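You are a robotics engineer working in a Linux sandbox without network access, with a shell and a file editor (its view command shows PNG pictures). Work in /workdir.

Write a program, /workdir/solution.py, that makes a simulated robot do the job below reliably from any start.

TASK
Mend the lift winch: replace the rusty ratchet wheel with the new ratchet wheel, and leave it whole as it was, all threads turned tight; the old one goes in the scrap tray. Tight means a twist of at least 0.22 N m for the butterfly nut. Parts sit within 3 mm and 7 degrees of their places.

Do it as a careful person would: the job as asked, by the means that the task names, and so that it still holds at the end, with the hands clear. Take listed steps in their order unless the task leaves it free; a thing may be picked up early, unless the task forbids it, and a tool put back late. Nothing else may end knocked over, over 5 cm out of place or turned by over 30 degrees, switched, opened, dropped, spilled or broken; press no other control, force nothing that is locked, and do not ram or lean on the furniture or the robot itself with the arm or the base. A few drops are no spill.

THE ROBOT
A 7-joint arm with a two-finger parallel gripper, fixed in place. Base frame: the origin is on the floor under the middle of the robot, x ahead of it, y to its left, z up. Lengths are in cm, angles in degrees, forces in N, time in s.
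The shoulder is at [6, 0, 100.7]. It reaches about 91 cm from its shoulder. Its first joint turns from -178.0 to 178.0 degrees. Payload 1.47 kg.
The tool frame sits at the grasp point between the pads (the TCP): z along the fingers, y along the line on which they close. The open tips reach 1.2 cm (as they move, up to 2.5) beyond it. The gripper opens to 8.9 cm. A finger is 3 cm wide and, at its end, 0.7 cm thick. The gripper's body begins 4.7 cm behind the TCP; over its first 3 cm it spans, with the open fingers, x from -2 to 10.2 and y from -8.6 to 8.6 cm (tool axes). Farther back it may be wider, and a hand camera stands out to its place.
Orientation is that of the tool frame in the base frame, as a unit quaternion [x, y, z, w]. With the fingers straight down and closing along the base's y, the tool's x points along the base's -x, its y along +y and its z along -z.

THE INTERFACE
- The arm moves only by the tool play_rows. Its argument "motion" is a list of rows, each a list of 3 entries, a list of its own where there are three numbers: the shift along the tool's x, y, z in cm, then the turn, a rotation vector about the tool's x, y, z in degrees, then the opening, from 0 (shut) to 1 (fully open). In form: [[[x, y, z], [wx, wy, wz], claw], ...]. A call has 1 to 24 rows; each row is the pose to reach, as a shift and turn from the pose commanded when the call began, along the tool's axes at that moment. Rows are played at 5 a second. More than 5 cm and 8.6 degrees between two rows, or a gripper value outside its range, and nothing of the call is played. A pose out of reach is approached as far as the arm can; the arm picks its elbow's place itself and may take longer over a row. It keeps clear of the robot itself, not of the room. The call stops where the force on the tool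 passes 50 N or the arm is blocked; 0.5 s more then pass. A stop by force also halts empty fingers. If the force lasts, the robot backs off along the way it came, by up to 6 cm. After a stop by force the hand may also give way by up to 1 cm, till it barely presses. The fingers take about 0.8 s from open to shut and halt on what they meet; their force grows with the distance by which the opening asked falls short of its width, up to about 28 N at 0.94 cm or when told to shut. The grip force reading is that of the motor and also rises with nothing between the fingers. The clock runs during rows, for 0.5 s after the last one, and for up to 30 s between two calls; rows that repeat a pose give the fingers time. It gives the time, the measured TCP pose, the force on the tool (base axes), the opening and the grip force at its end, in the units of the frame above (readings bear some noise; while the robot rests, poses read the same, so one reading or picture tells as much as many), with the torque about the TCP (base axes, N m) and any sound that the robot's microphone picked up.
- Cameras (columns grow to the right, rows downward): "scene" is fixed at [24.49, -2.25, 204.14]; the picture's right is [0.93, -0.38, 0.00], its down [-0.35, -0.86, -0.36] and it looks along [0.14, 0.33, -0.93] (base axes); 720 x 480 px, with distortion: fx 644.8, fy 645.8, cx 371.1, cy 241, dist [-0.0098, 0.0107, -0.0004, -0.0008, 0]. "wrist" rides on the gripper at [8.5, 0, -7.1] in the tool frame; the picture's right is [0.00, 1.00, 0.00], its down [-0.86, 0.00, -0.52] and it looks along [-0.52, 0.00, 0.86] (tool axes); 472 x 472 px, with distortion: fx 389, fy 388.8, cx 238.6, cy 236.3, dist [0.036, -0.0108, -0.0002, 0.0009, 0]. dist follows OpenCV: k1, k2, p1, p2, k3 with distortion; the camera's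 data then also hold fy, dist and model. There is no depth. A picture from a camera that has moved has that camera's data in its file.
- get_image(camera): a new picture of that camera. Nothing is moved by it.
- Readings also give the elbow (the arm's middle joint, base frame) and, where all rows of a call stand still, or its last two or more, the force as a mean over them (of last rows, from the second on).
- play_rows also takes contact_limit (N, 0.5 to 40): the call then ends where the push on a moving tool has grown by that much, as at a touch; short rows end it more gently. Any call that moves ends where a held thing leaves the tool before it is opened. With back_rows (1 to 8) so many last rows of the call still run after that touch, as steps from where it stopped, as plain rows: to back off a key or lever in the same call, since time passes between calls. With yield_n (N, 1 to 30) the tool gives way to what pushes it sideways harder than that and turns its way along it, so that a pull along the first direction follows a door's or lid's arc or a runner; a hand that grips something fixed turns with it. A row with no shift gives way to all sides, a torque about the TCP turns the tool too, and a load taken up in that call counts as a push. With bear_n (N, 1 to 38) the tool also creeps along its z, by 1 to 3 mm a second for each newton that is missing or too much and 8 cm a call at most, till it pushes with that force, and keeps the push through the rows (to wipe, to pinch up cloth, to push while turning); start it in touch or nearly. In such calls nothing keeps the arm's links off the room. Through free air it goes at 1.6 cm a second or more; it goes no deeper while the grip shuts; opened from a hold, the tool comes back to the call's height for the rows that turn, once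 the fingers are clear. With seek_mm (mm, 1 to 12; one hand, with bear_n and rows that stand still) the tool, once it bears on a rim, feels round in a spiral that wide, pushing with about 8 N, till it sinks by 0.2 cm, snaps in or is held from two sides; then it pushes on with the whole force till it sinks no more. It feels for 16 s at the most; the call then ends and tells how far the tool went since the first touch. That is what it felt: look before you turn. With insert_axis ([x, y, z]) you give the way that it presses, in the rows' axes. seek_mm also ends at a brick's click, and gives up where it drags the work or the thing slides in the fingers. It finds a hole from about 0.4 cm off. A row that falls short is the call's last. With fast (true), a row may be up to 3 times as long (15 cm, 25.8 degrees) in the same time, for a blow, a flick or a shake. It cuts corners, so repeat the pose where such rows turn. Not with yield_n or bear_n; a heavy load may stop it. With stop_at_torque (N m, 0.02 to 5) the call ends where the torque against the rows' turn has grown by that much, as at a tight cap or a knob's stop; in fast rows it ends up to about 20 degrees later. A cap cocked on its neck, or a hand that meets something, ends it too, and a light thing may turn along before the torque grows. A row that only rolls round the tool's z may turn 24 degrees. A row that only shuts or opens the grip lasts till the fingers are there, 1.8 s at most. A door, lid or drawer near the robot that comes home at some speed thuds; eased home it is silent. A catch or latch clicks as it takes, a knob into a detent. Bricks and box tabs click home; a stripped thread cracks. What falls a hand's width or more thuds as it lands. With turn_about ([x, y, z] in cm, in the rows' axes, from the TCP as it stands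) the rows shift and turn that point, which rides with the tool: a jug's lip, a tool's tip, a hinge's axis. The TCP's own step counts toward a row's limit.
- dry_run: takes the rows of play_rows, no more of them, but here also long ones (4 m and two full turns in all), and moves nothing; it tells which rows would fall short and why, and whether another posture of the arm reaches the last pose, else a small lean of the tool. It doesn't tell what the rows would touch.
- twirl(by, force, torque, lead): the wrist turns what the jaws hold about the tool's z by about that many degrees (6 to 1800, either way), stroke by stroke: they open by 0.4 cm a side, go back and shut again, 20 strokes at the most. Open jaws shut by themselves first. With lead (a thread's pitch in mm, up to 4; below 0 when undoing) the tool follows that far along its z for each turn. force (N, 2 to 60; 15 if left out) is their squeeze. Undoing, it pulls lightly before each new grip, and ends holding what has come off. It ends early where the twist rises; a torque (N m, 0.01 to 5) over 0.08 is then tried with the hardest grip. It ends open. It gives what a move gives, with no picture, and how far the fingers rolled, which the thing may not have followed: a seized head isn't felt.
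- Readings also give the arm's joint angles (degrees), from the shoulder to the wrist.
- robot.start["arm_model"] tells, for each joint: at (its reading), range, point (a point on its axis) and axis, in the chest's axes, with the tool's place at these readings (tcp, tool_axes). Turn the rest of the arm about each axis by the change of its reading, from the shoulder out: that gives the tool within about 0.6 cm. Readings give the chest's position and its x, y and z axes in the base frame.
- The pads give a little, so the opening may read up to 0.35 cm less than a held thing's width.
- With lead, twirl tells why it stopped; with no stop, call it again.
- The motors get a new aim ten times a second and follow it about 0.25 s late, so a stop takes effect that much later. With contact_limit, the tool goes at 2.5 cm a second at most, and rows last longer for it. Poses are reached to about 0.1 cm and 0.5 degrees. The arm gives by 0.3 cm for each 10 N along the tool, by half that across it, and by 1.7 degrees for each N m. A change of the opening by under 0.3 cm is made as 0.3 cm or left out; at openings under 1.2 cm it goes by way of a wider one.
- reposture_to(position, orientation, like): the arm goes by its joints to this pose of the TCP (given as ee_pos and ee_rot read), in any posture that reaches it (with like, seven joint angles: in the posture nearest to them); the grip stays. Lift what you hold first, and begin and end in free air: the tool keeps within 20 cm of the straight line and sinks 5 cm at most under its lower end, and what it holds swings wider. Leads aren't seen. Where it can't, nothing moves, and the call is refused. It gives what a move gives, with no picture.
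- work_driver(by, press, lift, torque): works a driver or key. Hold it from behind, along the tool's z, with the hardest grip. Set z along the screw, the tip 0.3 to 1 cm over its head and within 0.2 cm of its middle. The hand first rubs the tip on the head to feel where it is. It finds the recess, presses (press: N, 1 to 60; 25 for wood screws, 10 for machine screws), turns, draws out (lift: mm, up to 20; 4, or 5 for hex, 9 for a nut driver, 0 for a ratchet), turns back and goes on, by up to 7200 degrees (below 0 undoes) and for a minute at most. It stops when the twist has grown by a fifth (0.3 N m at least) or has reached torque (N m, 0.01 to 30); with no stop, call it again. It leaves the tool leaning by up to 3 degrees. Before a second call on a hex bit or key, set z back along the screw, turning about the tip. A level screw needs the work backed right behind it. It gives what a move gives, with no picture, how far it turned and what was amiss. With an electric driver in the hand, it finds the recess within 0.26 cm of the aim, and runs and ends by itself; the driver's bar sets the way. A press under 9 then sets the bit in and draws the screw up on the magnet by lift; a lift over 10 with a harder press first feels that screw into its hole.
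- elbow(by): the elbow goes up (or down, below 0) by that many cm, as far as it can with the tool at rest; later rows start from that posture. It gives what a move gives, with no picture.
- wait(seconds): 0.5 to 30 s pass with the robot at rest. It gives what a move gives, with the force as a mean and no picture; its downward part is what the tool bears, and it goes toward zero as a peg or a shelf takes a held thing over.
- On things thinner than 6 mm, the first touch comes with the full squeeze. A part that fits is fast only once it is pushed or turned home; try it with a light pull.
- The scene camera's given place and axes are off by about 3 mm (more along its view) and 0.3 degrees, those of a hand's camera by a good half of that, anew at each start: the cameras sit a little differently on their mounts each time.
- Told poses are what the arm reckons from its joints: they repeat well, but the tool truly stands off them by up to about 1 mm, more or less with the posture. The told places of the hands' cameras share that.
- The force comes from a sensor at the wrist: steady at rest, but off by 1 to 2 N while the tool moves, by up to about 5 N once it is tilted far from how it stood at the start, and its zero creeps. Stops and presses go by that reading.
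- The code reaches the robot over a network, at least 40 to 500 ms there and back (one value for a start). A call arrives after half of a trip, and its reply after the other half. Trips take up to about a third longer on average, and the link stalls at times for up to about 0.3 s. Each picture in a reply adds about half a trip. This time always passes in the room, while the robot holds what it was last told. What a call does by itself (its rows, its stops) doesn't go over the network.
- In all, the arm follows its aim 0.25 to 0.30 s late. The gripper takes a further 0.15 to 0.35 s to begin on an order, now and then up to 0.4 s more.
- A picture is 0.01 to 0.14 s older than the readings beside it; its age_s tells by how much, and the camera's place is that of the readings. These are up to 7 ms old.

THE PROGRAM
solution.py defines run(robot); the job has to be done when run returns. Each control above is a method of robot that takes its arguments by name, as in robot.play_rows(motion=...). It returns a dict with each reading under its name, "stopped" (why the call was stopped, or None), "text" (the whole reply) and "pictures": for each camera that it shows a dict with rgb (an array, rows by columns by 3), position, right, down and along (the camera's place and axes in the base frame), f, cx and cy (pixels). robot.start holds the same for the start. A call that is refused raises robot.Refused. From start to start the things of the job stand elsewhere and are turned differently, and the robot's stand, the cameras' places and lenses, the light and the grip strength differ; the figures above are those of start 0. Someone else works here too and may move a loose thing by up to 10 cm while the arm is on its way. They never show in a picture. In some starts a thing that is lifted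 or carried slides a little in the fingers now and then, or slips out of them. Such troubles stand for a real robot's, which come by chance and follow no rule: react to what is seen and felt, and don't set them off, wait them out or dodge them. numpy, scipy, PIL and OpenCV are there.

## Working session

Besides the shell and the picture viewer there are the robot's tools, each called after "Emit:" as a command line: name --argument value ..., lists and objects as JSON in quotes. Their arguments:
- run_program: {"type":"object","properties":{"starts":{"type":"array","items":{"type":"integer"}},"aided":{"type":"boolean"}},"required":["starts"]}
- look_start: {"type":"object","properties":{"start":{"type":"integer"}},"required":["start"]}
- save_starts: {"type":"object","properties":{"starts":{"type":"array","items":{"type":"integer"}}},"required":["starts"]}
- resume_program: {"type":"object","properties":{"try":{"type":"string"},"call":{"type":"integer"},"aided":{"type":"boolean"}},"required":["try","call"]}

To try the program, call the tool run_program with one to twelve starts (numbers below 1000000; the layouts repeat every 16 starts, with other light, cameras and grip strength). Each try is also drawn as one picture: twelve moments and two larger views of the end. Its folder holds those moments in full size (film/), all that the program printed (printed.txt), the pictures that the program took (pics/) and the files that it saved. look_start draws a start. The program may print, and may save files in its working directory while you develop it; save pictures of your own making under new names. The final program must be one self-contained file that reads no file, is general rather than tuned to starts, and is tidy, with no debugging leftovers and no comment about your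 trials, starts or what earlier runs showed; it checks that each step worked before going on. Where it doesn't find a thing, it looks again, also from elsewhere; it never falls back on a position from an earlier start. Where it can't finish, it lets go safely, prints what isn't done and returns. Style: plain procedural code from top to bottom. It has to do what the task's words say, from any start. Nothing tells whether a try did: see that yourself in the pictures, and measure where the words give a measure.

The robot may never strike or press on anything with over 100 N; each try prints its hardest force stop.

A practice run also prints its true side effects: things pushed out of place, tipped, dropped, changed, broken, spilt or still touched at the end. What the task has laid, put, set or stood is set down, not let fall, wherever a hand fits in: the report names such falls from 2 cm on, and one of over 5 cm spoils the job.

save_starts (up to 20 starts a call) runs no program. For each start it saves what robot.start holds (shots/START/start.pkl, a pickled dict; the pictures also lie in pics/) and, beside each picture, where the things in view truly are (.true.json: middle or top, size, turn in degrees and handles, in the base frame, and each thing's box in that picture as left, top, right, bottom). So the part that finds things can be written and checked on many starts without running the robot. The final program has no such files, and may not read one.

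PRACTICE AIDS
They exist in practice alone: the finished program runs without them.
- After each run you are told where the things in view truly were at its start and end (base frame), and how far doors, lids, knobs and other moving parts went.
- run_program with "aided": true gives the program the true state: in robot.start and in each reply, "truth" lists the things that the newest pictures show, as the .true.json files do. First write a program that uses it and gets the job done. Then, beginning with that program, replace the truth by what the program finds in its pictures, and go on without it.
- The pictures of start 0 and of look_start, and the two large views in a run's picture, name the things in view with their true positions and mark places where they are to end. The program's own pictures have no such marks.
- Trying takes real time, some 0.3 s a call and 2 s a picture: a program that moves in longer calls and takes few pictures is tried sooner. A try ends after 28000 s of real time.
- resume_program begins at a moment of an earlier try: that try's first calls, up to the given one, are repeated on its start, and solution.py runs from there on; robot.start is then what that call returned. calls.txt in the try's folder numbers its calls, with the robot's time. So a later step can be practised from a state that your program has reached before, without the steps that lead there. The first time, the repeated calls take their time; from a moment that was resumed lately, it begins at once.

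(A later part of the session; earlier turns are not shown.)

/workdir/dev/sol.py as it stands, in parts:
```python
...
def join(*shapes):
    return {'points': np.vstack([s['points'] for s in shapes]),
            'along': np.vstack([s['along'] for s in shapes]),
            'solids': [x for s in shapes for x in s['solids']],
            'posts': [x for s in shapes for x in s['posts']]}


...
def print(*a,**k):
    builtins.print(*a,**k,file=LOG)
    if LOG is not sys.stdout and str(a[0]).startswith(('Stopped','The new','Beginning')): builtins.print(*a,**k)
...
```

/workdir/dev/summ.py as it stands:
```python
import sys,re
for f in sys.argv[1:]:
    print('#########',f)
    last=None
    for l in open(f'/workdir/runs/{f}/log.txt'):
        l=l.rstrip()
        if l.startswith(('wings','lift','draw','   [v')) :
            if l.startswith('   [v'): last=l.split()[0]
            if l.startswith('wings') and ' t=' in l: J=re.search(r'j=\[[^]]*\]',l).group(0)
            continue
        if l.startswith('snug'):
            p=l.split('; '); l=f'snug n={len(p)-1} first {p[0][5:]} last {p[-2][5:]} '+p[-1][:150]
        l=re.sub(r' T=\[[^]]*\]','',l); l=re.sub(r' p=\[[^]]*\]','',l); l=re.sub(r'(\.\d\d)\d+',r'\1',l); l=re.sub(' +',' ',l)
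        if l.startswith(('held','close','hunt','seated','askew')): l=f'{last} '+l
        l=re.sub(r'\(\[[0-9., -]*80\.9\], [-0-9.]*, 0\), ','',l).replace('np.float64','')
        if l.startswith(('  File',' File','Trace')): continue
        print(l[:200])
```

Emit:
run_program --starts '[33,34,35,36,37,38,39,40,42,44,46,47]' --aided true

```text
start 33: the program ran to its end; ended at 961 s after 447 calls; force stops 0; side effects: none; picture: runs/016_start33/film.png
truly, at the start (base frame, cm): new ratchet wheel middle [33.5, 52.5, 75.1], turned -9.0 degrees; ratchet guard middle [49.2, 35.6, 78.9], turned -45.0 degrees; winch crank middle [44.8, 40.1, 83.4], turned -45.0 degrees; butterfly nut middle [51.3, 33.5, 80.9], turned -45.0 degrees; butterfly nut middle [48.1, 36.8, 83.9], turned -45.0 degrees; scrap top [66.5, 21.2, 74.4], turned -45.0 degrees
truly, at the end (base frame, cm): ratchet guard middle [49.3, 35.7, 78.9], turned -45.0 degrees; winch crank middle [44.9, 40.1, 83.4], turned -47.0 degrees; butterfly nut middle [51.3, 33.5, 80.9], turned 107.0 degrees; butterfly nut middle [48.1, 36.8, 83.9], turned 135.0 degrees; rusty ratchet wheel middle [66.6, 21.2, 75.5], turned -135.0 degrees; scrap top [66.5, 21.2, 74.4], turned -45.0 degrees; leaflet middle [75.2, 42.0, 87.3], turned -36.0 degrees; scrap tray middle [66.5, 21.2, 75.4], turned -45.0 degrees
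Beginning the step anew: the crank slipped out of the fingers.
Beginning the step anew: the ratchet guard slipped out of the fingers.
Beginning the step anew: the ratchet guard slipped out of the fingers.
Beginning the step anew: the rusty wheel slipped out of the fingers.
Beginning the step anew: the rusty wheel slipped out of the fingers.
The new wheel is in, the rusty one is in the tray, and both nuts are tight.

start 34: the program ran to its end; ended at 870 s after 477 calls; force stops 0; side effects: none; picture: runs/016_start34/film.png
truly, at the start (base frame, cm): new ratchet wheel middle [26.8, 48.9, 75.1], turned -24.0 degrees; ratchet guard middle [38.6, 32.1, 78.9], turned -45.0 degrees; winch crank middle [34.2, 36.5, 83.4], turned -45.0 degrees; butterfly nut middle [40.7, 30.0, 80.9], turned -45.0 degrees; butterfly nut middle [37.5, 33.2, 83.9], turned -45.0 degrees; scrap top [55.9, 17.7, 74.4], turned -45.0 degrees
truly, at the end (base frame, cm): ratchet guard middle [38.6, 32.2, 78.9], turned -45.0 degrees; winch crank middle [34.3, 36.6, 83.4], turned -47.0 degrees; butterfly nut middle [40.7, 30.0, 80.9], turned 91.0 degrees; butterfly nut middle [37.5, 33.2, 83.9], turned -45.0 degrees; rusty ratchet wheel middle [56.0, 17.6, 75.5], turned -90.0 degrees; scrap top [55.9, 17.7, 74.4], turned -45.0 degrees; scrap tray middle [55.9, 17.7, 75.4], turned -45.0 degrees; leaflet middle [62.1, 52.8, 87.3], turned -41.0 degrees
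Beginning the step anew: the rusty wheel slipped out of the fingers.
Beginning the step anew: the fingers missed the rusty wheel.
Beginning the step anew: the rusty wheel slipped out of the fingers.
Beginning the step anew: the new wheel slipped out of the fingers.
Beginning the step anew: the new wheel slipped out of the fingers.
Beginning the step anew: the ratchet guard slipped out of the fingers.
Beginning the step anew: the crank's nut slipped out of the fingers.
Beginning the step anew: the crank's nut slipped out of the fingers.
The new wheel is in, the rusty one is in the tray, and both nuts are tight.

start 35: the program ran to its end; ended at 664 s after 361 calls; force stops 0; side effects: none; picture: runs/016_start35/film.png
truly, at the start (base frame, cm): new ratchet wheel middle [23.0, 50.4, 75.1], turned 164.0 degrees; ratchet guard middle [38.6, 39.2, 78.9], turned -45.0 degrees; winch crank middle [34.2, 43.6, 83.4], turned -45.0 degrees; butterfly nut middle [40.7, 37.0, 80.9], turned -45.0 degrees; butterfly nut middle [37.5, 40.3, 83.9], turned -45.0 degrees; scrap top [55.9, 24.7, 74.4], turned -45.0 degrees
truly, at the end (base frame, cm): new ratchet wheel middle [37.5, 40.3, 79.1], turned 134.0 degrees; ratchet guard middle [63.2, 33.0, 74.9], turned 136.0 degrees; winch crank middle [27.3, 56.1, 76.5], turned -45.0 degrees; butterfly nut middle [52.8, 37.8, 75.0], turned -43.0 degrees; butterfly nut middle [38.9, 51.8, 75.0], turned -38.0 degrees; rusty ratchet wheel middle [56.0, 25.0, 75.5], turned -74.0 degrees; scrap top [55.9, 24.7, 74.4], turned -45.0 degrees; leaflet middle [62.9, 55.1, 87.3], turned -43.0 degrees; scrap tray middle [55.9, 24.7, 75.4], turned -45.0 degrees
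Beginning the step anew: the crank's nut slipped out of the fingers.
Beginning the step anew: the crank slipped out of the fingers.
Beginning the step anew: the ratchet guard slipped out of the fingers.
Beginning the step anew: the ratchet guard slipped out of the fingers.
Stopped: the ratchet guard can't be laid down. Not done: install the ratchet guard, install the guard's nut, install the crank, install the crank's nut.

start 36: the program ran to its end; ended at 836 s after 344 calls; force stops 0; side effects: none; picture: runs/016_start36/film.png
truly, at the start (base frame, cm): new ratchet wheel middle [41.9, 49.6, 75.1], turned -177.0 degrees; ratchet guard middle [45.7, 32.1, 78.9], turned -45.0 degrees; winch crank middle [41.3, 36.5, 83.4], turned -45.0 degrees; butterfly nut middle [47.8, 30.0, 80.9], turned -45.0 degrees; butterfly nut middle [44.6, 33.2, 83.9], turned -45.0 degrees; scrap top [62.9, 17.7, 74.4], turned -45.0 degrees; scrap tray middle [62.9, 17.7, 75.4], turned -45.0 degrees
truly, at the end (base frame, cm): ratchet guard middle [45.7, 32.2, 78.9], turned -45.0 degrees; winch crank middle [41.4, 36.6, 83.4], turned -47.0 degrees; butterfly nut middle [47.8, 30.0, 80.9], turned 106.0 degrees; butterfly nut middle [44.6, 33.2, 83.9], turned 135.0 degrees; rusty ratchet wheel middle [62.8, 17.6, 75.5], turned -60.0 degrees; scrap top [62.9, 17.7, 74.4], turned -45.0 degrees; leaflet middle [71.0, 43.6, 87.3], turned -48.0 degrees; scrap tray middle [62.9, 17.7, 75.4], turned -45.0 degrees
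Beginning the step anew: the new wheel slipped out of the fingers.
Beginning the step anew: the new wheel slipped out of the fingers.
The new wheel is in, the rusty one is in the tray, and both nuts are tight.

start 37: the program ran to its end; ended at 955 s after 431 calls; force stops 0; side effects: none; picture: runs/016_start37/film.png
truly, at the start (base frame, cm): new ratchet wheel middle [25.3, 40.5, 75.1], turned 78.0 degrees; ratchet guard middle [42.1, 28.6, 78.9], turned -45.0 degrees; winch crank middle [37.7, 33.0, 83.4], turned -45.0 degrees; butterfly nut middle [44.3, 26.4, 80.9], turned -45.0 degrees; butterfly nut middle [41.0, 29.7, 83.9], turned -45.0 degrees; scrap top [59.4, 14.1, 74.4], turned -45.0 degrees; scrap tray middle [59.4, 14.1, 75.4], turned -45.0 degrees
truly, at the end (base frame, cm): ratchet guard middle [42.2, 28.5, 78.9], turned -45.0 degrees; winch crank middle [37.8, 33.1, 83.4], turned -47.0 degrees; butterfly nut middle [44.3, 26.4, 80.9], turned 104.0 degrees; butterfly nut middle [41.0, 29.7, 83.9], turned 134.0 degrees; rusty ratchet wheel middle [59.2, 14.1, 75.5], turned -75.0 degrees; leaflet middle [71.2, 36.1, 87.3], turned -48.0 degrees; scrap tray middle [59.4, 14.1, 75.4], turned -45.0 degrees
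Beginning the step anew: the crank slipped out of the fingers.
Beginning the step anew: the ratchet guard slipped out of the fingers.
Beginning the step anew: the guard's nut slipped out of the fingers.
Beginning the step anew: the crank had to be stood up first.
Beginning the step anew: the crank's nut slipped out of the fingers.
Beginning the step anew: the crank's nut slipped out of the fingers.
The new wheel is in, the rusty one is in the tray, and both nuts are tight.

start 38: the program ran to its end; ended at 463 s after 204 calls; force stops 0; side effects: none; picture: runs/016_start38/film.png
truly, at the start (base frame, cm): new ratchet wheel middle [66.3, -17.6, 75.1], turned -78.0 degrees; ratchet guard middle [35.6, -35.1, 78.9], turned -135.0 degrees; winch crank middle [40.1, -30.6, 83.4], turned -135.0 degrees; butterfly nut middle [33.5, -37.2, 80.9], turned -135.0 degrees; butterfly nut middle [36.8, -33.9, 83.9], turned -135.0 degrees; scrap top [21.2, -52.3, 74.4], turned -135.0 degrees; scrap tray middle [21.2, -52.3, 75.4], turned -135.0 degrees
truly, at the end (base frame, cm): new ratchet wheel middle [36.7, -33.9, 79.1], turned -135.0 degrees; ratchet guard middle [52.1, -44.7, 76.9], turned -145.0 degrees; winch crank middle [47.0, -36.5, 76.5], turned -131.0 degrees; butterfly nut middle [34.9, -48.5, 75.0], turned 37.0 degrees; butterfly nut middle [52.6, -35.9, 75.0], turned -11.0 degrees; rusty ratchet wheel middle [21.3, -52.3, 75.5], turned -150.0 degrees; scrap top [21.2, -52.3, 74.4], turned -135.0 degrees; leaflet middle [43.4, -69.6, 87.3], turned -128.0 degrees; scrap tray middle [21.2, -52.3, 75.4], turned -135.0 degrees
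Beginning the step anew: the crank slipped out of the fingers.
Beginning the step anew: the ratchet guard slipped out of the fingers.
Beginning the step anew: the ratchet guard slipped out of the fingers.
Stopped: the ratchet guard lies where the fingers can't get at it. Not done: install the ratchet guard, install the guard's nut, install the crank, install the crank's nut.

start 39: the program ran to its end; ended at 369 s after 151 calls; force stops 0; side effects: none; picture: runs/016_start39/film.png
truly, at the start (base frame, cm): new ratchet wheel middle [54.0, 53.1, 75.1], turned 151.0 degrees; ratchet guard middle [49.2, 42.7, 78.9], turned -45.0 degrees; winch crank middle [44.8, 47.1, 83.4], turned -45.0 degrees; butterfly nut middle [51.3, 40.6, 80.9], turned -45.0 degrees; butterfly nut middle [48.1, 43.8, 83.9], turned -45.0 degrees; scrap top [66.5, 28.3, 74.4], turned -45.0 degrees
truly, at the end (base frame, cm): new ratchet wheel middle [54.0, 53.1, 75.1], turned 151.0 degrees; ratchet guard middle [49.2, 42.7, 78.9], turned -45.0 degrees; winch crank middle [37.0, 60.0, 76.5], turned -45.0 degrees; butterfly nut middle [58.4, 46.5, 74.8], turned 163.0 degrees; butterfly nut middle [31.5, 55.6, 75.0], turned -44.0 degrees; rusty ratchet wheel middle [48.1, 43.8, 79.1], turned -45.0 degrees; scrap top [66.5, 28.3, 74.4], turned -45.0 degrees; leaflet middle [75.6, 59.2, 87.3], turned -55.0 degrees; scrap tray middle [66.5, 28.3, 75.4], turned -45.0 degrees
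Beginning the step anew: the guard's nut slipped out of the fingers.
Beginning the step anew: the fingers missed the guard's nut.
Beginning the step anew: the fingers missed the guard's nut.
Stopped: row 1 steps farther than a row can; nothing moved. Not done: remove the guard's nut, remove the ratchet guard, remove the rusty wheel, install the new wheel, install the ratchet guard, install the guard's nut, install the crank, install the crank's nut.

start 40: the program ran to its end; ended at 988 s after 408 calls; force stops 0; side effects: none; picture: runs/016_start40/film.png
truly, at the start (base frame, cm): new ratchet wheel middle [40.7, 45.3, 75.1], turned 134.0 degrees; ratchet guard middle [52.8, 39.2, 78.9], turned -45.0 degrees; winch crank middle [48.3, 43.6, 83.4], turned -45.0 degrees; butterfly nut middle [54.9, 37.0, 80.9], turned -45.0 degrees; butterfly nut middle [51.6, 40.3, 83.9], turned -45.0 degrees; scrap top [70.0, 24.7, 74.4], turned -45.0 degrees
truly, at the end (base frame, cm): ratchet guard middle [52.7, 39.2, 78.9], turned -45.0 degrees; winch crank middle [48.4, 43.6, 83.4], turned -46.0 degrees; butterfly nut middle [54.9, 37.0, 80.9], turned 105.0 degrees; butterfly nut middle [51.6, 40.3, 83.9], turned -46.0 degrees; rusty ratchet wheel middle [70.1, 24.7, 75.5], turned -75.0 degrees; scrap top [70.0, 24.7, 74.4], turned -45.0 degrees; leaflet middle [75.7, 49.4, 87.3], turned -33.0 degrees; scrap tray middle [70.0, 24.7, 75.4], turned -45.0 degrees
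Beginning the step anew: the guard's nut slipped out of the fingers.
Beginning the step anew: the ratchet guard slipped out of the fingers.
Beginning the step anew: the ratchet guard slipped out of the fingers.
Beginning the step anew: the ratchet guard slipped out of the fingers.
Beginning the step anew: the new wheel slipped out of the fingers.
Beginning the step anew: the new wheel slipped out of the fingers.
The new wheel is in, the rusty one is in the tray, and both nuts are tight.

start 42: the program ran to its end; ended at 966 s after 413 calls; force stops 0; side effects: none; picture: runs/016_start42/film.png
truly, at the start (base frame, cm): new ratchet wheel middle [62.6, 6.5, 75.1], turned 143.0 degrees; ratchet guard middle [60.0, -9.6, 78.9], turned -90.0 degrees; winch crank middle [60.0, -3.3, 83.4], turned -90.0 degrees; butterfly nut middle [60.0, -12.6, 80.9], turned -90.0 degrees; butterfly nut middle [60.0, -8.0, 83.9], turned -90.0 degrees; rusty ratchet wheel middle [60.0, -8.0, 79.1], turned -90.0 degrees; scrap top [62.0, -32.0, 74.4], turned -90.0 degrees
truly, at the end (base frame, cm): new ratchet wheel middle [60.0, -8.0, 79.1], turned -180.0 degrees; ratchet guard middle [60.0, -9.5, 78.9], turned -90.0 degrees; winch crank middle [60.1, -3.4, 83.4], turned -92.0 degrees; butterfly nut middle [60.0, -12.6, 80.9], turned 44.0 degrees; butterfly nut middle [60.0, -8.0, 83.9], turned 54.0 degrees; rusty ratchet wheel middle [62.0, -32.1, 75.5], turned -105.0 degrees; scrap top [62.0, -32.0, 74.4], turned -90.0 degrees; leaflet middle [82.7, -8.1, 87.3], turned -90.0 degrees; scrap tray middle [62.0, -32.0, 75.4], turned -90.0 degrees
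Beginning the step anew: the crank slipped out of the fingers.
Beginning the step anew: the guard's nut slipped out of the fingers.
Beginning the step anew: the crank's nut slipped out of the fingers.
Beginning the step anew: the crank's nut slipped out of the fingers.
Beginning the step anew: the crank's nut had to be stood up first.
The new wheel is in, the rusty one is in the tray, and both nuts are tight.

start 44: the program ran to its end; ended at 296 s after 124 calls; force stops 0; side effects: none; picture: runs/016_start44/film.png
truly, at the start (base frame, cm): new ratchet wheel middle [29.7, 61.1, 75.1], turned -81.0 degrees; ratchet guard middle [49.2, 49.8, 78.9], turned -45.0 degrees; winch crank middle [44.8, 54.2, 83.4], turned -45.0 degrees; butterfly nut middle [51.3, 47.6, 80.9], turned -45.0 degrees; butterfly nut middle [48.1, 50.9, 83.9], turned -45.0 degrees; scrap top [66.5, 35.3, 74.4], turned -45.0 degrees
truly, at the end (base frame, cm): new ratchet wheel middle [29.7, 61.1, 75.1], turned -81.0 degrees; ratchet guard middle [49.2, 49.8, 78.9], turned -45.0 degrees; winch crank middle [36.6, 62.5, 76.5], turned -45.0 degrees; butterfly nut middle [56.8, 58.6, 74.7], turned -93.0 degrees; butterfly nut middle [53.8, 38.1, 75.0], turned -40.0 degrees; rusty ratchet wheel middle [48.1, 50.9, 79.1], turned -45.0 degrees; scrap top [66.5, 35.3, 74.4], turned -45.0 degrees; leaflet middle [70.4, 64.2, 87.3], turned -61.0 degrees; scrap tray middle [66.5, 35.3, 75.4], turned -45.0 degrees
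Beginning the step anew: the crank's nut slipped out of the fingers.
Beginning the step anew: the guard's nut slipped out of the fingers.
Stopped: the guard's nut lies where the fingers can't get at it. Not done: remove the guard's nut, remove the ratchet guard, remove the rusty wheel, install the new wheel, install the ratchet guard, install the guard's nut, install the crank, install the crank's nut.

start 46: the program ran to its end; ended at 183 s after 79 calls; force stops 0; side effects: none; picture: runs/016_start46/film.png
truly, at the start (base frame, cm): new ratchet wheel middle [25.8, 49.7, 75.1], turned -19.0 degrees; ratchet guard middle [45.7, 39.2, 78.9], turned -45.0 degrees; winch crank middle [41.3, 43.6, 83.4], turned -45.0 degrees; butterfly nut middle [47.8, 37.0, 80.9], turned -45.0 degrees; butterfly nut middle [44.6, 40.3, 83.9], turned -45.0 degrees; rusty ratchet wheel middle [44.6, 40.3, 79.1], turned -45.0 degrees; scrap top [62.9, 24.7, 74.4], turned -45.0 degrees
truly, at the end (base frame, cm): new ratchet wheel middle [25.8, 49.7, 75.1], turned -19.0 degrees; ratchet guard middle [45.7, 39.2, 78.9], turned -45.0 degrees; winch crank middle [41.2, 43.6, 83.5], turned -45.0 degrees; butterfly nut middle [47.8, 37.0, 80.9], turned -45.0 degrees; butterfly nut middle [46.7, 54.5, 75.0], turned -44.0 degrees; scrap top [62.9, 24.7, 74.4], turned -45.0 degrees; leaflet middle [71.7, 57.5, 87.3], turned -44.0 degrees; scrap tray middle [62.9, 24.7, 75.4], turned -45.0 degrees
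Beginning the step anew: the crank slipped out of the fingers.
Stopped: the arm was stopped on its way. Not done: remove the crank, remove the guard's nut, remove the ratchet guard, remove the rusty wheel, install the new wheel, install the ratchet guard, install the guard's nut, install the crank, install the crank's nut.

start 47: the program ran to its end; ended at 243 s after 105 calls; force stops 0; side effects: none; picture: runs/016_start47/film.png
truly, at the start (base frame, cm): new ratchet wheel middle [58.6, 17.3, 75.1], turned 53.0 degrees; ratchet guard middle [65.0, 0.4, 78.9], turned -90.0 degrees; winch crank middle [65.0, 6.7, 83.4], turned -90.0 degrees; butterfly nut middle [65.0, -2.6, 80.9], turned -90.0 degrees; butterfly nut middle [65.0, 2.0, 83.9], turned -90.0 degrees; scrap top [67.0, -22.0, 74.4], turned -90.0 degrees; scrap tray middle [67.0, -22.0, 75.4], turned -90.0 degrees
truly, at the end (base frame, cm): new ratchet wheel middle [58.6, 17.3, 75.1], turned 53.0 degrees; ratchet guard middle [65.0, 0.4, 78.9], turned -90.0 degrees; winch crank middle [81.9, 9.3, 75.6], turned -97.0 degrees; butterfly nut middle [65.0, -2.6, 80.9], turned -90.0 degrees; butterfly nut middle [71.0, -10.9, 75.0], turned 178.0 degrees; rusty ratchet wheel middle [65.0, 2.0, 79.1], turned -90.0 degrees; scrap top [67.0, -22.0, 74.4], turned -90.0 degrees; leaflet middle [90.3, -17.6, 87.3], turned -97.0 degrees; scrap tray middle [67.0, -22.0, 75.4], turned -90.0 degrees
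Beginning the step anew: the crank's nut slipped out of the fingers.
Beginning the step anew: the crank's nut slipped out of the fingers.
Beginning the step anew: the crank slipped out of the fingers.
Stopped: row 1 steps farther than a row can; nothing moved. Not done: remove the crank, remove the guard's nut, remove the ratchet guard, remove the rusty wheel, install the new wheel, install the ratchet guard, install the guard's nut, install the crank, install the crank's nut.
```

```bash
cd /workdir; cat > dev/tl.py <<'E'
import sys,re,subprocess
run,n=sys.argv[1],int(sys.argv[2])
out=subprocess.run(['python3','/workdir/dev/summ.py',run],capture_output=True,text=True).stdout.split('\n')
out=[l for l in out if not l.startswith((' ~',' ^',' see_',' return',' take',' (scrap')) and '^^^' not in l]
print(out[0]); print('\n'.join(l[:int(sys.argv[3]) if len(sys.argv)>3 else 190] for l in out[-n:]))
E
python3 dev/tl.py 016_start35 34; python3 dev/tl.py 016_start38 22;  python3 dev/tl.py 016_start39 38
```

```text
######### 016_start35
lay ratchet guard True 1.50 [([22.3, 48.4, 77.5], 134.0, 37)]
[v39] held ratchet guard was [-1.64 -0. 2.37] ypr [ 0. -0.7 -180. ] now [-1.7 0. 1.85] ypr [ -0.1 -19. -180. ] 0.3 [([12.8, 58.7, 81.8], 135.0, 37)]
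still free 106 0
lay ratchet guard True 1.50 [([12.8, 58.6, 77.5], 135.0, 37)]
[v40] held ratchet guard was [-1.64 -0. 2.37] ypr [ 0. -0.7 -180. ] now [-1.71 0.02 1.84] ypr [ -0.2 -19. -180. ] 0.31 [([17.7, 67.0, 81.9], 135.0, 37)]
still free 88 0
lay ratchet guard True 1.49 [([17.7, 67.1, 77.5], 135.0, 37)]
[v41] held ratchet guard was [-1.64 -0. 2.37] ypr [ 0. -0.7 -180. ] now [-1.62 0.01 2.77] ypr [ -0.2 -10.1 -180. ] 0.21 [([4.1, 67.1, 81.9], 135.0, 37)]
still free 106 0
lay ratchet guard True 1.46 [([4.2, 67.0, 77.5], 135.0, 36)]
[v42] held ratchet guard was [-1.64 -0. 2.37] ypr [ 0. -0.7 -180. ] now [-1.59 -0.02 1.83] ypr [ -0.4 -18.7 -180. ] 0.28 [([31.0, 66.2, 82.2], -136.0, 37)]
still free 114 0
lay ratchet guard True 1.58 [([31.1, 66.2, 77.6], -136.0, 37)]
 put_on(job, part, THREAD * part.threaded)
 park(job, part)
 raise Trouble(f"the {part.name} can't be laid down")
<run_path>.Trouble: the ratchet guard can't be laid down
Stopped: the ratchet guard can't be laid down. Not done: install the ratchet guard, install the guard's nut, install the crank, install the crank's nut.
[v43] held ratchet guard was [-1.64 -0. 2.37] ypr [ 0. -0.7 -180. ] now [-1.57 0.08 1.84] ypr [ -0.2 -19. -180. ] 0.28 [([41.0, 25.5, 82.0], -45.0, 37)]
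still free 91 0
lay ratchet guard True 1.53 [([41.1, 25.5, 77.5], -45.0, 37)]
[v44] held ratchet guard was [-1.64 -0. 2.37] ypr [ 0. -0.7 -180. ] now [-1.54 0.03 1.83] ypr [ -0.4 -18.8 -180. ] 0.3 [([56.0, 11.4, 82.0], -45.0, 37)]
still free 103 0
lay ratchet guard True 1.52 [([56.0, 11.4, 77.5], -45.0, 36)]
[v45] held ratchet guard was [-1.64 -0. 2.37] ypr [ 0. -0.7 -180. ] now [-1.05 -0. 2.99] ypr [ -0.2 -0.4 180. ] 0.21 [([67.2, 15.7, 81.9], 46.0, 36)]
still free 106 0
lay ratchet guard True 1.48 [([67.3, 15.7, 77.5], 46.0, 36)]
[v46] held ratchet guard was [-1.64 -0. 2.37] ypr [ 0. -0.7 -180. ] now [-1.66 0.01 1.82] ypr [ -0.2 -17.9 180. ] 0.3 [([72.1, 24.9, 81.9], 135.0, 36)]
still free 106 0
lay ratchet guard True 1.45 [([72.2, 24.8, 77.5], 135.0, 36)]
[v47] held ratchet guard was [-1.64 -0. 2.37] ypr [ 0. -0.7 -180. ] now [-1.7 0.02 1.8 ] ypr [ -0.3 -18.7 -180. ] 0.31 [([63.2, 33.0, 81.9], 135.0, 36)]
still free 106 0
lay ratchet guard True 1.44 [([63.3, 32.9, 77.5], 135.0, 36)]

######### 016_start38
===== install new wheel 398.2
[v21] close new wheel 0 [ 66.37 -17.57 74.03] ypr [102.4 0. 0. ] 0.82 [([66.3, -17.6, 75.1], -78.0, 0)]
[v22] held new wheel was [ 0.05 -0. 3.54] ypr [150.1 0. 180. ] now [-0.07 0.06 3.54] ypr [150.6 0. 180. ] 0.61 [([44.1, -40.0, 87.4], -135.0, 0)]
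feel new wheel 0 [0. 0. 0.] -0.02 err [0.13 0.04] t=424.9 yaw=-164.4 F=[2.5,2.3,0.4] op=2.31 j=[-36,12,-12,130,4,38,113] [([36.7, -33.9, 79.1], -135.0, 0)]
[v23] seated new wheel [0.05 0.02 0.06] ypr [ 0.7 -0.3 -0.3] 0.76 [([36.7, -33.9, 79.1], -135.0, 0)]
===== install ratchet guard 427.2
[v24] close ratchet guard 0 [ 51.22 -20.19 74.03] ypr [-127.6 0. 0. ] 0.97 [([50.2, -21.5, 74.9], -127.0, 0)]
DROP ratchet guard [-7.3 6.5 10.7] plain 439.1
Beginning the step anew: the ratchet guard slipped out of the fingers.
[v25] hunt ratchet guard [ 54.53 -44.09 74.03] ypr [-145.7 0. 0. ] 0.5 [([52.1, -44.7, 76.9], -145.0, 56)]
[v26] hunt ratchet guard [ 51.24 -46.01 74.03] ypr [35.9 0. 0. ] 0.0 [([52.1, -44.7, 76.9], -145.0, 56)]
[v27] hunt ratchet guard [ 53.58 -44.89 74.03] ypr [-153.8 0. 0. ] 0.45 [([52.1, -44.7, 76.9], -145.0, 56)]
[v27] askew ratchet guard [ 53.95 -44.42 76.41] ypr [-144.8 0.2 55.9] 0.9 [([52.1, -44.7, 76.9], -145.0, 56)]
pinch ratchet guard none
 locate(job, part)
 hunt(job, part)
 if loose.frame is not None and close_look(job, loose, views):
 choose_grip(job, loose)
 raise Trouble(f"the {part.name} lies where the fingers can't get at it")
<run_path>.Trouble: the ratchet guard lies where the fingers can't get at it
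Stopped: the ratchet guard lies where the fingers can't get at it. Not done: install the ratchet guard, install the guard's nut, install the crank, install the crank's nut.

######### 016_start39
still free 45 0
lay crank True 0.33 [([36.9, 60.1, 76.7], -45.0, 15)]
===== remove guard's nut 175.7
DROP guard's nut [4.1 4.7 8.1] plain 281.5
Beginning the step anew: the guard's nut slipped out of the fingers.
[v09] hunt guard's nut [86.51 37.97 73.99] ypr [165.3 0. 0. ] 0.44 [([59.1, 52.7, 74.8], 162.0, 90), ([31.5, 55.6, 75.0], -44.0, 0)]
[v10] hunt guard's nut [57.94 52.83 73.99] ypr [-141.9 0. 0. ] 0.37 [([59.1, 52.7, 74.8], 162.0, 90), ([31.5, 55.6, 75.0], -44.0, 0)]
[v11] hunt guard's nut [59.42 53.11 73.99] ypr [97. 0. 0.] 0.47 [([59.1, 52.7, 74.8], 162.0, 90), ([31.5, 55.6, 75.0], -44.0, 0)]
[v11] askew guard's nut [59.36 53.67 74.75] ypr [161.9 -10.4 -90.7] 0.89 [([59.1, 52.7, 74.8], 162.0, 90), ([31.5, 55.6, 75.0], -44.0, 0)]
pinch guard's nut [59.09 52.67 77.21] ypr [-18.3 -25. 180. ] 2.08 in hand [-1.1 0.13 2.22] [ 0.3 47.8] 40 [0. 0. 1.]
[v12] close guard's nut 4 [59.35 53.67 74.78] ypr [161.5 -10.9 -90.3] 0.85 [([59.1, 52.7, 74.8], 162.0, 90), ([31.5, 55.6, 75.0], -44.0, 0)]
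no grip guard's nut False t=309.7 yaw=-18.2 F=[-0.3,-0.3,1.6] op=1.12 j=[60,69,-20,48,-5,56,74]
Beginning the step anew: the fingers missed the guard's nut.
[v13] hunt guard's nut None 0.0 [([58.8, 52.3, 74.8], 162.0, 90), ([31.5, 55.6, 75.0], -44.0, 0)]
[v14] hunt guard's nut None 0.0 [([58.8, 52.3, 74.8], 162.0, 90), ([31.5, 55.6, 75.0], -44.0, 0)]
[v15] hunt guard's nut None 0.0 [([58.8, 52.3, 74.8], 162.0, 90), ([31.5, 55.6, 75.0], -44.0, 0)]
[v15] askew guard's nut [59.15 53.23 74.75] ypr [-18.1 11. 87.9] 0.87 [([58.8, 52.3, 74.8], 162.0, 90), ([31.5, 55.6, 75.0], -44.0, 0)]
pinch guard's nut [58.95 52.2 77.12] ypr [-17.7 -25. 180. ] 2.08 in hand [-1.1 0.13 2.06] [ 0.4 46.1] 37 [0. 0. 1.]
[v16] close guard's nut 4 [59.15 53.23 74.76] ypr [-18.1 10.1 88.2] 0.67 [([58.7, 50.6, 74.8], 162.0, 90), ([31.5, 55.6, 75.0], -44.0, 0)]
no grip guard's nut False t=342.2 yaw=-17.8 F=[-0.2,0.1,0.2] op=0.0 j=[64,67,-26,55,-1,51,73]
Beginning the step anew: the fingers missed the guard's nut.
[v17] hunt guard's nut None 0.0 [([58.4, 46.5, 74.8], 163.0, 90), ([31.5, 55.6, 75.0], -44.0, 0)]
[v18] hunt guard's nut None 0.0 [([58.4, 46.5, 74.8], 163.0, 90), ([31.5, 55.6, 75.0], -44.0, 0)]
[v19] hunt guard's nut None 0.0 [([58.4, 46.5, 74.8], 163.0, 90), ([31.5, 55.6, 75.0], -44.0, 0)]
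[v19] askew guard's nut [58.64 47.48 74.82] ypr [-17.4 11.5 90.6] 0.86 [([58.4, 46.5, 74.8], 163.0, 90), ([31.5, 55.6, 75.0], -44.0, 0)]
pinch guard's nut [58.33 46.49 76.91] ypr [-107.4 12. 180. ] 3.68 in hand [ 0.58 -0. 2.02] [ 0.7 24.4] 15 [ 0. -0. 1.]
 !! 365.6 out of reach, approached as far as the arm can: row 14 (row 14: the arm is stretched; short by 0.3 cm and 4.0 degrees)
 locate(job, part)
 hunt(job, part)
 if loose.frame is not None and close_look(job, loose, views):
 travel(job, in_reach(hover), job.opening if job.load else loose.grip.width + ROOM)
 glide(job, way(job, job.aim, end, step) + down, opening)
 if play(job, [(tool, job.opening if opening is None else opening) for tool in poses]):
 job.reading = job.robot.play_rows(motion=motion, **options)
Refused: row 1 steps farther than a row can; nothing moved
Stopped: row 1 steps farther than a row can; nothing moved. Not done: remove the guard's nut, remove the ratchet guard, remove the rusty wheel, install the new wheel, install the ratchet gua
```

```bash
cd /workdir; python3 dev/tl.py 016_start44 16; python3 dev/tl.py 016_start46 20;  python3 dev/tl.py 016_start47 20
```

```text
######### 016_start44
still free 46 0
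lay crank True 0.07 [([36.6, 62.5, 76.6], -45.0, 14)]
===== remove guard's nut 185.7
DROP guard's nut [ 5.1 3.6 10.3] plain 287.3
 !! 290.1 heard: thud
Beginning the step anew: the guard's nut slipped out of the fingers.
[v11] hunt guard's nut [78.68 42.96 73.99] ypr [-6.3 0. 0. ] 0.63 [([56.8, 58.6, 74.7], -93.0, 122), ([53.8, 38.1, 75.0], -40.0, 0)]
pinch guard's nut none
 locate(job, part)
 hunt(job, part)
 if loose.frame is not None and close_look(job, loose):
 choose_grip(job, loose)
 raise Trouble(f"the {part.name} lies where the fingers can't get at it")
<run_path>.Trouble: the guard's nut lies where the fingers can't get at it
Stopped: the guard's nut lies where the fingers can't get at it. Not done: remove the guard's nut, remove the ratchet guard, remove the rusty wheel, install the new wheel, install the ratche

######### 016_start46
still free 85 0
lay crank's nut True 0.00 [([46.7, 54.5, 75.0], -44.0, 0)]
===== remove crank 143.6
DROP crank [-0.1 0. 8.7] plain 151.9
Beginning the step anew: the crank slipped out of the fingers.
eased [16.6, 28.6, 39.4, 102.4, -21.6, 56.7, -70.5] t=160.6 yaw=135.2 F=[-0.3,0.2,-0.2] op=3.39 j=[49,17,2,93,0,70,-85]
[v08] hunt crank [52.35 39.43 74.38] ypr [138.9 -12.8 0. ] 0.32 [([41.2, 43.6, 83.8], -45.0, 3)]
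[v09] hunt crank [42.94 37.08 74.38] ypr [-40.9 -12.8 -0. ] 0.45 [([41.2, 43.6, 83.8], -45.0, 3)]
[v10] hunt crank [40.95 43.76 74.38] ypr [-44.6 -12.8 0. ] 0.65 [([41.2, 43.6, 83.8], -45.0, 3)]
pinch crank [37.59 47.07 77.04] ypr [135.4 0. 180. ] 1.8 in hand [ 5.62 -0. -0.09] [0. 0.] -10 [-0. -0. 1.]
 !! 176.7 stopped in row 24: the held thing left the tool; the commanded pose is now the measured one
 locate(job, part)
 hunt(job, part)
 if loose.frame is not None and close_look(job, loose):
 travel(job, in_reach(hover), job.opening if job.load else loose.grip.width + ROOM)
 glide(job, way(job, job.aim, end, step) + down, opening)
 raise Trouble('the arm was stopped on its way')
<run_path>.Trouble: the arm was stopped on its way
Stopped: the arm was stopped on its way. Not done: remove the crank, remove the guard's nut, remove the ratchet guard, remove the rusty wheel, install the new wheel, install the ratchet guar

######### 016_start47
DROP crank [-0.8 7.9 11.4] plain 220.3
 !! 224.1 heard: thud
Beginning the step anew: the crank slipped out of the fingers.
[v14] hunt crank [81.74 3.76 74.35] ypr [-92.5 -12.8 0. ] 0.42 [([81.9, 9.3, 75.6], -97.0, 156)]
[v15] hunt crank [79.72 3.84 74.35] ypr [-96.8 -12.8 0. ] 0.13 [([81.9, 9.3, 75.6], -97.0, 156)]
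[v16] hunt crank [81.24 5.16 74.35] ypr [-105.8 -12.8 0. ] 0.41 [([81.9, 9.3, 75.6], -97.0, 156)]
[v16] askew crank [81.97 3.7 77.04] ypr [-96.9 20.7 168.4] 0.88 [([81.9, 9.3, 75.6], -97.0, 156)]
pinch crank [80.83 14.96 77.03] ypr [155.1 33. 180. ] 2.24 in hand [-0.65 0.02 1.86] [ 0. 62.3] 81 [-0. -0. 1.]
 !! 240.2 out of reach, approached as far as the arm can: row 5 (row 5: the arm is stretched; short by 0.5 cm and 7.0 degrees)
 locate(job, part)
 hunt(job, part)
 if loose.frame is not None and close_look(job, loose, views):
 travel(job, in_reach(hover), job.opening if job.load else loose.grip.width + ROOM)
 glide(job, way(job, job.aim, end, step) + down, opening)
 if play(job, [(tool, job.opening if opening is None else opening) for tool in poses]):
 job.reading = job.robot.play_rows(motion=motion, **options)
Refused: row 1 steps farther than a row can; nothing moved
Stopped: row 1 steps farther than a row can; nothing moved. Not done: remove the crank, remove the guard's nut, remove the ratchet guard, remove the rusty wheel, install the new wheel, insta
```

```bash
cd /workdir; python3 dev/summ.py 016_start35 | grep -n -A12 'DROP ratchet' | cut -c1-190 | head -40; tail -n 7 runs/016_start39/plays.txt | cut -c1-200;  tail -n 6 runs/016_start47/plays.txt | cut -c1-200; tail -n 8 runs/016_start46/plays.txt | cut -c1-200; cd dev; cat mont.py
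```

```text
35:DROP ratchet guard [-0. 0. 9.2] plain 311.3
36-Beginning the step anew: the ratchet guard slipped out of the fingers.
37-[v16] hunt ratchet guard [40.89 34.8 73.99] ypr [123.6 0. 0. ] 0.72 [([38.2, 39.2, 79.8], -56.0, 11)]
38-pinch ratchet guard none
39-[v17] close ratchet guard 0 [41.01 31.89 73.99] ypr [34.3 0. 0. ] 0.5 [([38.2, 39.2, 79.8], -56.0, 11)]
40-[v18] hunt ratchet guard [35.57 33.95 73.99] ypr [34.7 0. 0. ] 0.38 [([38.2, 39.2, 79.8], -56.0, 11)]
41-[v19] hunt ratchet guard [38.6 52.04 73.99] ypr [-44.9 0. 0. ] 0.0 [([38.2, 39.2, 79.8], -56.0, 11)]
42-[v19] askew ratchet guard [37.32 40.52 78.56] ypr [-55.9 -10.5 0.3] 0.97 [([38.2, 39.2, 79.8], -56.0, 11)]
43-pinch ratchet guard none
44-[v20] close ratchet guard 4 [37.31 40.52 78.56] ypr [-56. -10.2 0.3] 0.95 [([38.2, 39.2, 79.8], -56.0, 11)]
45:DROP ratchet guard [-15.9 -1.8 13.4] plain 352.3
46- !! 357.3 heard: thud
47-Beginning the step anew: the ratchet guard slipped out of the fingers.
48-[v21] hunt ratchet guard [22.45 51.86 73.99] ypr [-75.3 0. 0. ] 0.65 [([23.2, 50.2, 75.5], -76.0, 0)]
49-pinch ratchet guard [23.7 47.12 76.63] ypr [104.7 0. 180. ] 5.81 in hand [3.28 0. 0.89] [0. 0.] -3 [-0. -0. 1.]
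50-[v22] close ratchet guard 0 [23.62 48.73 73.99] ypr [104.7 0. 0. ] 0.64 [([23.2, 50.2, 75.5], -76.0, 0)]
51-pinch ratchet guard [24.05 47.08 76.63] ypr [104.7 0. 180. ] 5.81 in hand [3.32 0. 0.89] [0. 0.] -3 [-0. -0. 1.]
52-[v23] close ratchet guard 0 [23.58 48.74 73.99] ypr [104.7 0. 0. ] 0.65 [([23.2, 50.2, 75.5], -76.0, 0)]
53-[v24] held ratchet guard was [ 1.7 -0. 2.58] ypr [ -0. 0.2 180. ] now [1.69 0.06 2.34] ypr [ -0.3 -0.3 -180. ] 0.34 [([13.3, 59.3, 81.6], -75.0, 1)]
54-still free 16 0
55-lay ratchet guard True -0.44 [([13.3, 59.2, 75.1], -75.0, 1)]
56-===== remove rusty wheel 390.0
57-[v25] close scrap tray 0 [55.87 25.02 73.99] ypr [-44.7 0. 0. ] 0.77 [([55.9, 24.7, 75.4], -45.0, 0)]
1 {} t=347.4 p=[58.92,52.14,83.94] yaw=-17.8 F=[0.0,0.0,-0.3] T=[0.01,0.0,0.0] op=3.69 j=[64,61,-26,55,-1,57,71] err=[ 0.   -0.06 -0.05] load=None []
8 {} t=349.8 p=[56.29,45.83,96.04] yaw=-45.2 F=[0.3,0.1,0.2] T=[-0.03,0.06,0.0] op=8.88 j=[51,50,-20,46,15,86,82] err=[-0.04  0.02  0.05] load=None []
13 {} t=353.1 p=[54.22,47.55,96.02] yaw=44.9 F=[0.1,0.1,0.2] T=[-0.03,0.03,0.0] op=8.88 j=[48,48,-8,48,6,84,-3] err=[ 0.   -0.05  0.03] load=None []
13 {} t=356.5 p=[52.48,49.68,96.02] yaw=134.7 F=[0.3,0.1,0.1] T=[-0.02,0.05,-0.01] op=8.88 j=[44,49,7,46,-5,85,-86] err=[ 0.01 -0.05  0.03] load=None []
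24 {} t=365.6 p=[54.83,48.24,90.93] yaw=32.7 F=[0.1,0.1,-0.2] T=[-0.02,0.03,0.0] op=5.28 j=[44,64,0,27,1,94,12] err=[0. 0. 0.] load=None ['out of reach, approached as far as the arm can: row 14 (row 1
1 {} t=366.9 p=[54.83,48.25,90.92] yaw=32.7 F=[0.4,0.0,0.2] T=[0.0,0.07,0.0] op=6.88 j=[44,64,0,27,1,94,12] err=[ 0.    0.01 -0.01] load=None ['mean force: [0.26, -0.01, 0.0]']
3 {} t=368.9 p=[51.43,44.96,101.85] yaw=32.7 F=[0.2,0.1,0.0] T=[-0.03,0.04,0.0] op=6.88 j=[44,45,1,43,1,97,12] err=[-0.03  0.05 -0.14] load=None []
4 {} t=227.1 p=[72.75,14.95,96.07] yaw=89.7 F=[0.2,-0.2,0.3] T=[0.02,0.04,0.01] op=8.84 j=[10,51,6,43,-5,86,-75] err=[-0.02 -0.07  0.04] load=None []
13 {} t=231.1 p=[73.19,11.69,96.01] yaw=-0.5 F=[0.1,0.0,0.1] T=[0.01,0.02,0.01] op=8.84 j=[13,50,-7,44,5,86,8] err=[-0.01  0.03 -0.02] load=None []
13 {} t=235.1 p=[73.86,9.37,96.02] yaw=-90.2 F=[0.2,0.1,0.2] T=[-0.01,0.03,0.01] op=8.84 j=[15,53,-19,41,15,88,93] err=[-0.04  0.03 -0.01] load=None []
24 {} t=240.2 p=[74.56,9.98,94.64] yaw=-62.2 F=[0.1,0.0,0.5] T=[-0.01,0.01,0.01] op=3.85 j=[10,62,-12,26,14,94,67] err=[0. 0. 0.] load=None ['out of reach, approached as far as the arm can: row 5 (row
1 {} t=241.7 p=[74.55,9.99,94.62] yaw=-62.2 F=[0.1,0.1,0.4] T=[-0.02,0.01,0.01] op=5.43 j=[10,62,-12,26,14,94,67] err=[-0.01  0.01 -0.02] load=None ['mean force: [0.16, 0.05, 0.48]']
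2 {} t=242.8 p=[70.89,9.49,101.93] yaw=-62.2 F=[-0.1,0.2,0.0] T=[-0.03,0.0,0.01] op=5.43 j=[13,46,-14,42,14,94,66] err=[-0.07  0.03 -0.1 ] load=None []
1 {} t=159.0 p=[41.85,43.17,98.16] yaw=135.1 F=[-0.3,0.0,0.1] T=[0.0,-0.03,0.0] op=3.39 j=[15,22,42,92,-16,72,-74] err=[0.05 0.06 0.1 ] load=None []
3 {} t=162.3 p=[35.75,49.23,96.1] yaw=134.6 F=[-0.2,0.1,0.0] T=[-0.01,-0.01,0.02] op=8.88 j=[55,21,5,91,-2,68,-74] err=[0.05 0.01 0.04] load=None []
13 {} t=166.1 p=[39.98,49.24,96.13] yaw=44.7 F=[-0.4,-0.1,-0.1] T=[0.01,-0.04,0.01] op=8.88 j=[60,26,-6,84,3,71,9] err=[0.04 0.02 0.07] load=None []
13 {} t=169.9 p=[39.9,44.94,96.02] yaw=-45.1 F=[-0.1,0.0,0.2] T=[0.0,0.01,0.0] op=8.88 j=[70,19,-20,95,7,67,93] err=[-0.04 -0.03 -0.04] load=None []
24 {} t=176.7 p=[37.83,47.32,85.1] yaw=135.7 F=[-0.7,-1.3,4.3] T=[0.04,-0.05,-0.02] op=3.92 j=[51,26,6,103,-4,51,-77] err=[0. 0. 0.] load=None ['stopped in row 24: the held thing left the tool; the co
3 {} t=178.4 p=[37.87,47.33,85.14] yaw=135.7 F=[-0.5,-0.7,4.2] T=[0.02,-0.04,-0.01] op=3.84 j=[51,26,6,103,-4,51,-77] err=[0.04 0.01 0.04] load=None ['mean force: [-0.75, -1.09, 4.33]']
1 {} t=180.8 p=[37.84,47.39,85.36] yaw=136.1 F=[-0.4,0.0,4.4] T=[-0.05,-0.02,0.01] op=5.79 j=[51,26,6,103,-4,51,-78] err=[0.01 0.07 0.26] load=None ['mean force: [-0.38, -0.3, 4.16]']
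4 {} t=182.9 p=[37.81,47.33,101.88] yaw=135.7 F=[-0.4,0.0,0.4] T=[0.01,-0.06,0.01] op=5.73 j=[50,18,8,86,-3,76,-78] err=[-0.02  0.01 -0.18] load=None []
import sys,cv2,numpy as np
out=sys.argv[1]; cols=int(sys.argv[2]); sc=float(sys.argv[3])
ims=[cv2.resize(cv2.imread(f),None,fx=sc,fy=sc,interpolation=cv2.INTER_CUBIC) for f in sys.argv[4:]]
for im,f in zip(ims,sys.argv[4:]): cv2.putText(im,'/'.join(f.split('/')[-2:]),(4,16),0,0.5,(0,255,0),1)
H=max(i.shape[0] for i in ims); Wd=max(i.shape[1] for i in ims)
ims=[cv2.copyMakeBorder(i,0,H-i.shape[0],0,Wd-i.shape[1],0) for i in ims]
while len(ims)%cols: ims.append(ims[0]*0)
cv2.imwrite(out,np.vstack([np.hstack(ims[i:i+cols]) for i in range(0,len(ims),cols)]))
```

```bash
cd /workdir/runs; python3 ../dev/summ.py 016_start35 | grep -A8 'install ratchet guard' | cut -c1-200; python3 ../dev/mont.py ../dev/v.png 4 0.8 016_start35/v22.jpg 016_start35/v24.jpg 016_start35/v36.jpg 016_start35/v37.jpg 016_start38/v25.jpg 016_start38/v27.jpg 016_start39/v12.jpg 016_start39/v16.jpg 016_start44/v11.jpg 016_start46/v10.jpg 016_start47/v14.jpg 016_start47/v16.jpg
```

```text
===== install ratchet guard 444.1
[v30] close ratchet guard 0 [13.61 57.71 73.99] ypr [105.2 0. 0. ] 0.89 [([13.3, 59.2, 74.9], -75.0, 0)]
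[v31] held ratchet guard was [-1.58 -0. 2.4 ] ypr [ 0. 0.2 -180. ] now [-1.64 -0. 2.37] ypr [ -0.3 -0.7 -180. ] 0.59 [([44.5, 46.6, 87.1], 135.0, 0)]
feel ratchet guard 0 [0. 0. 0.] 1.46 err [ 0.04 -0.15] t=467.5 yaw=-45.3 F=[0.2,-0.6,0.1] op=5.8 j=[47,19,4,118,-4,43,99] [([39.0, 38.6, 81.4], 135.0, 35)]
[v32] held ratchet guard was [-1.64 -0. 2.37] ypr [ 0. -0.7 -180. ] now [-0.96 0.04 2.68] ypr [ -0.3 -0.1 180. ] 0.3 [([39.0, 38.6, 81.4], 135.0, 35)]
feel ratchet guard 1 [0.08 0.05 0. ] 1.61 err [ 0.12 -0.05] t=471.2 yaw=-45.2 F=[1.2,-2.5,-2.6] op=5.8 j=[47,19,4,118,-4,43,99] [([39.2, 38.8, 81.6], 135.0, 35)]
feel ratchet guard 2 [0.18 0.07 0. ] 1.7 err [ 0.06 -0.03] t=474.7 yaw=-45.2 F=[0.4,-0.9,-2.1] op=5.8 j=[47,19,4,118,-4,43,99] [([39.2, 38.8, 81.7], 135.0, 36)]
feel ratchet guard 3 [0.28 0.09 0. ] 1.55 err [0.05 0.03] t=478.4 yaw=-45.1 F=[-0.4,-0.4,-0.2] op=5.8 j=[47,20,4,118,-4,43,99] [([39.3, 38.9, 81.5], 135.0, 37)]
feel ratchet guard 4 [0.37 0.1 0. ] 1.55 err [0.07 0.09] t=481.9 yaw=-45.1 F=[-0.2,-0.6,-0.4] op=5.8 j=[47,20,4,117,-4,43,99] [([39.4, 38.9, 81.5], 135.0, 37)]
```

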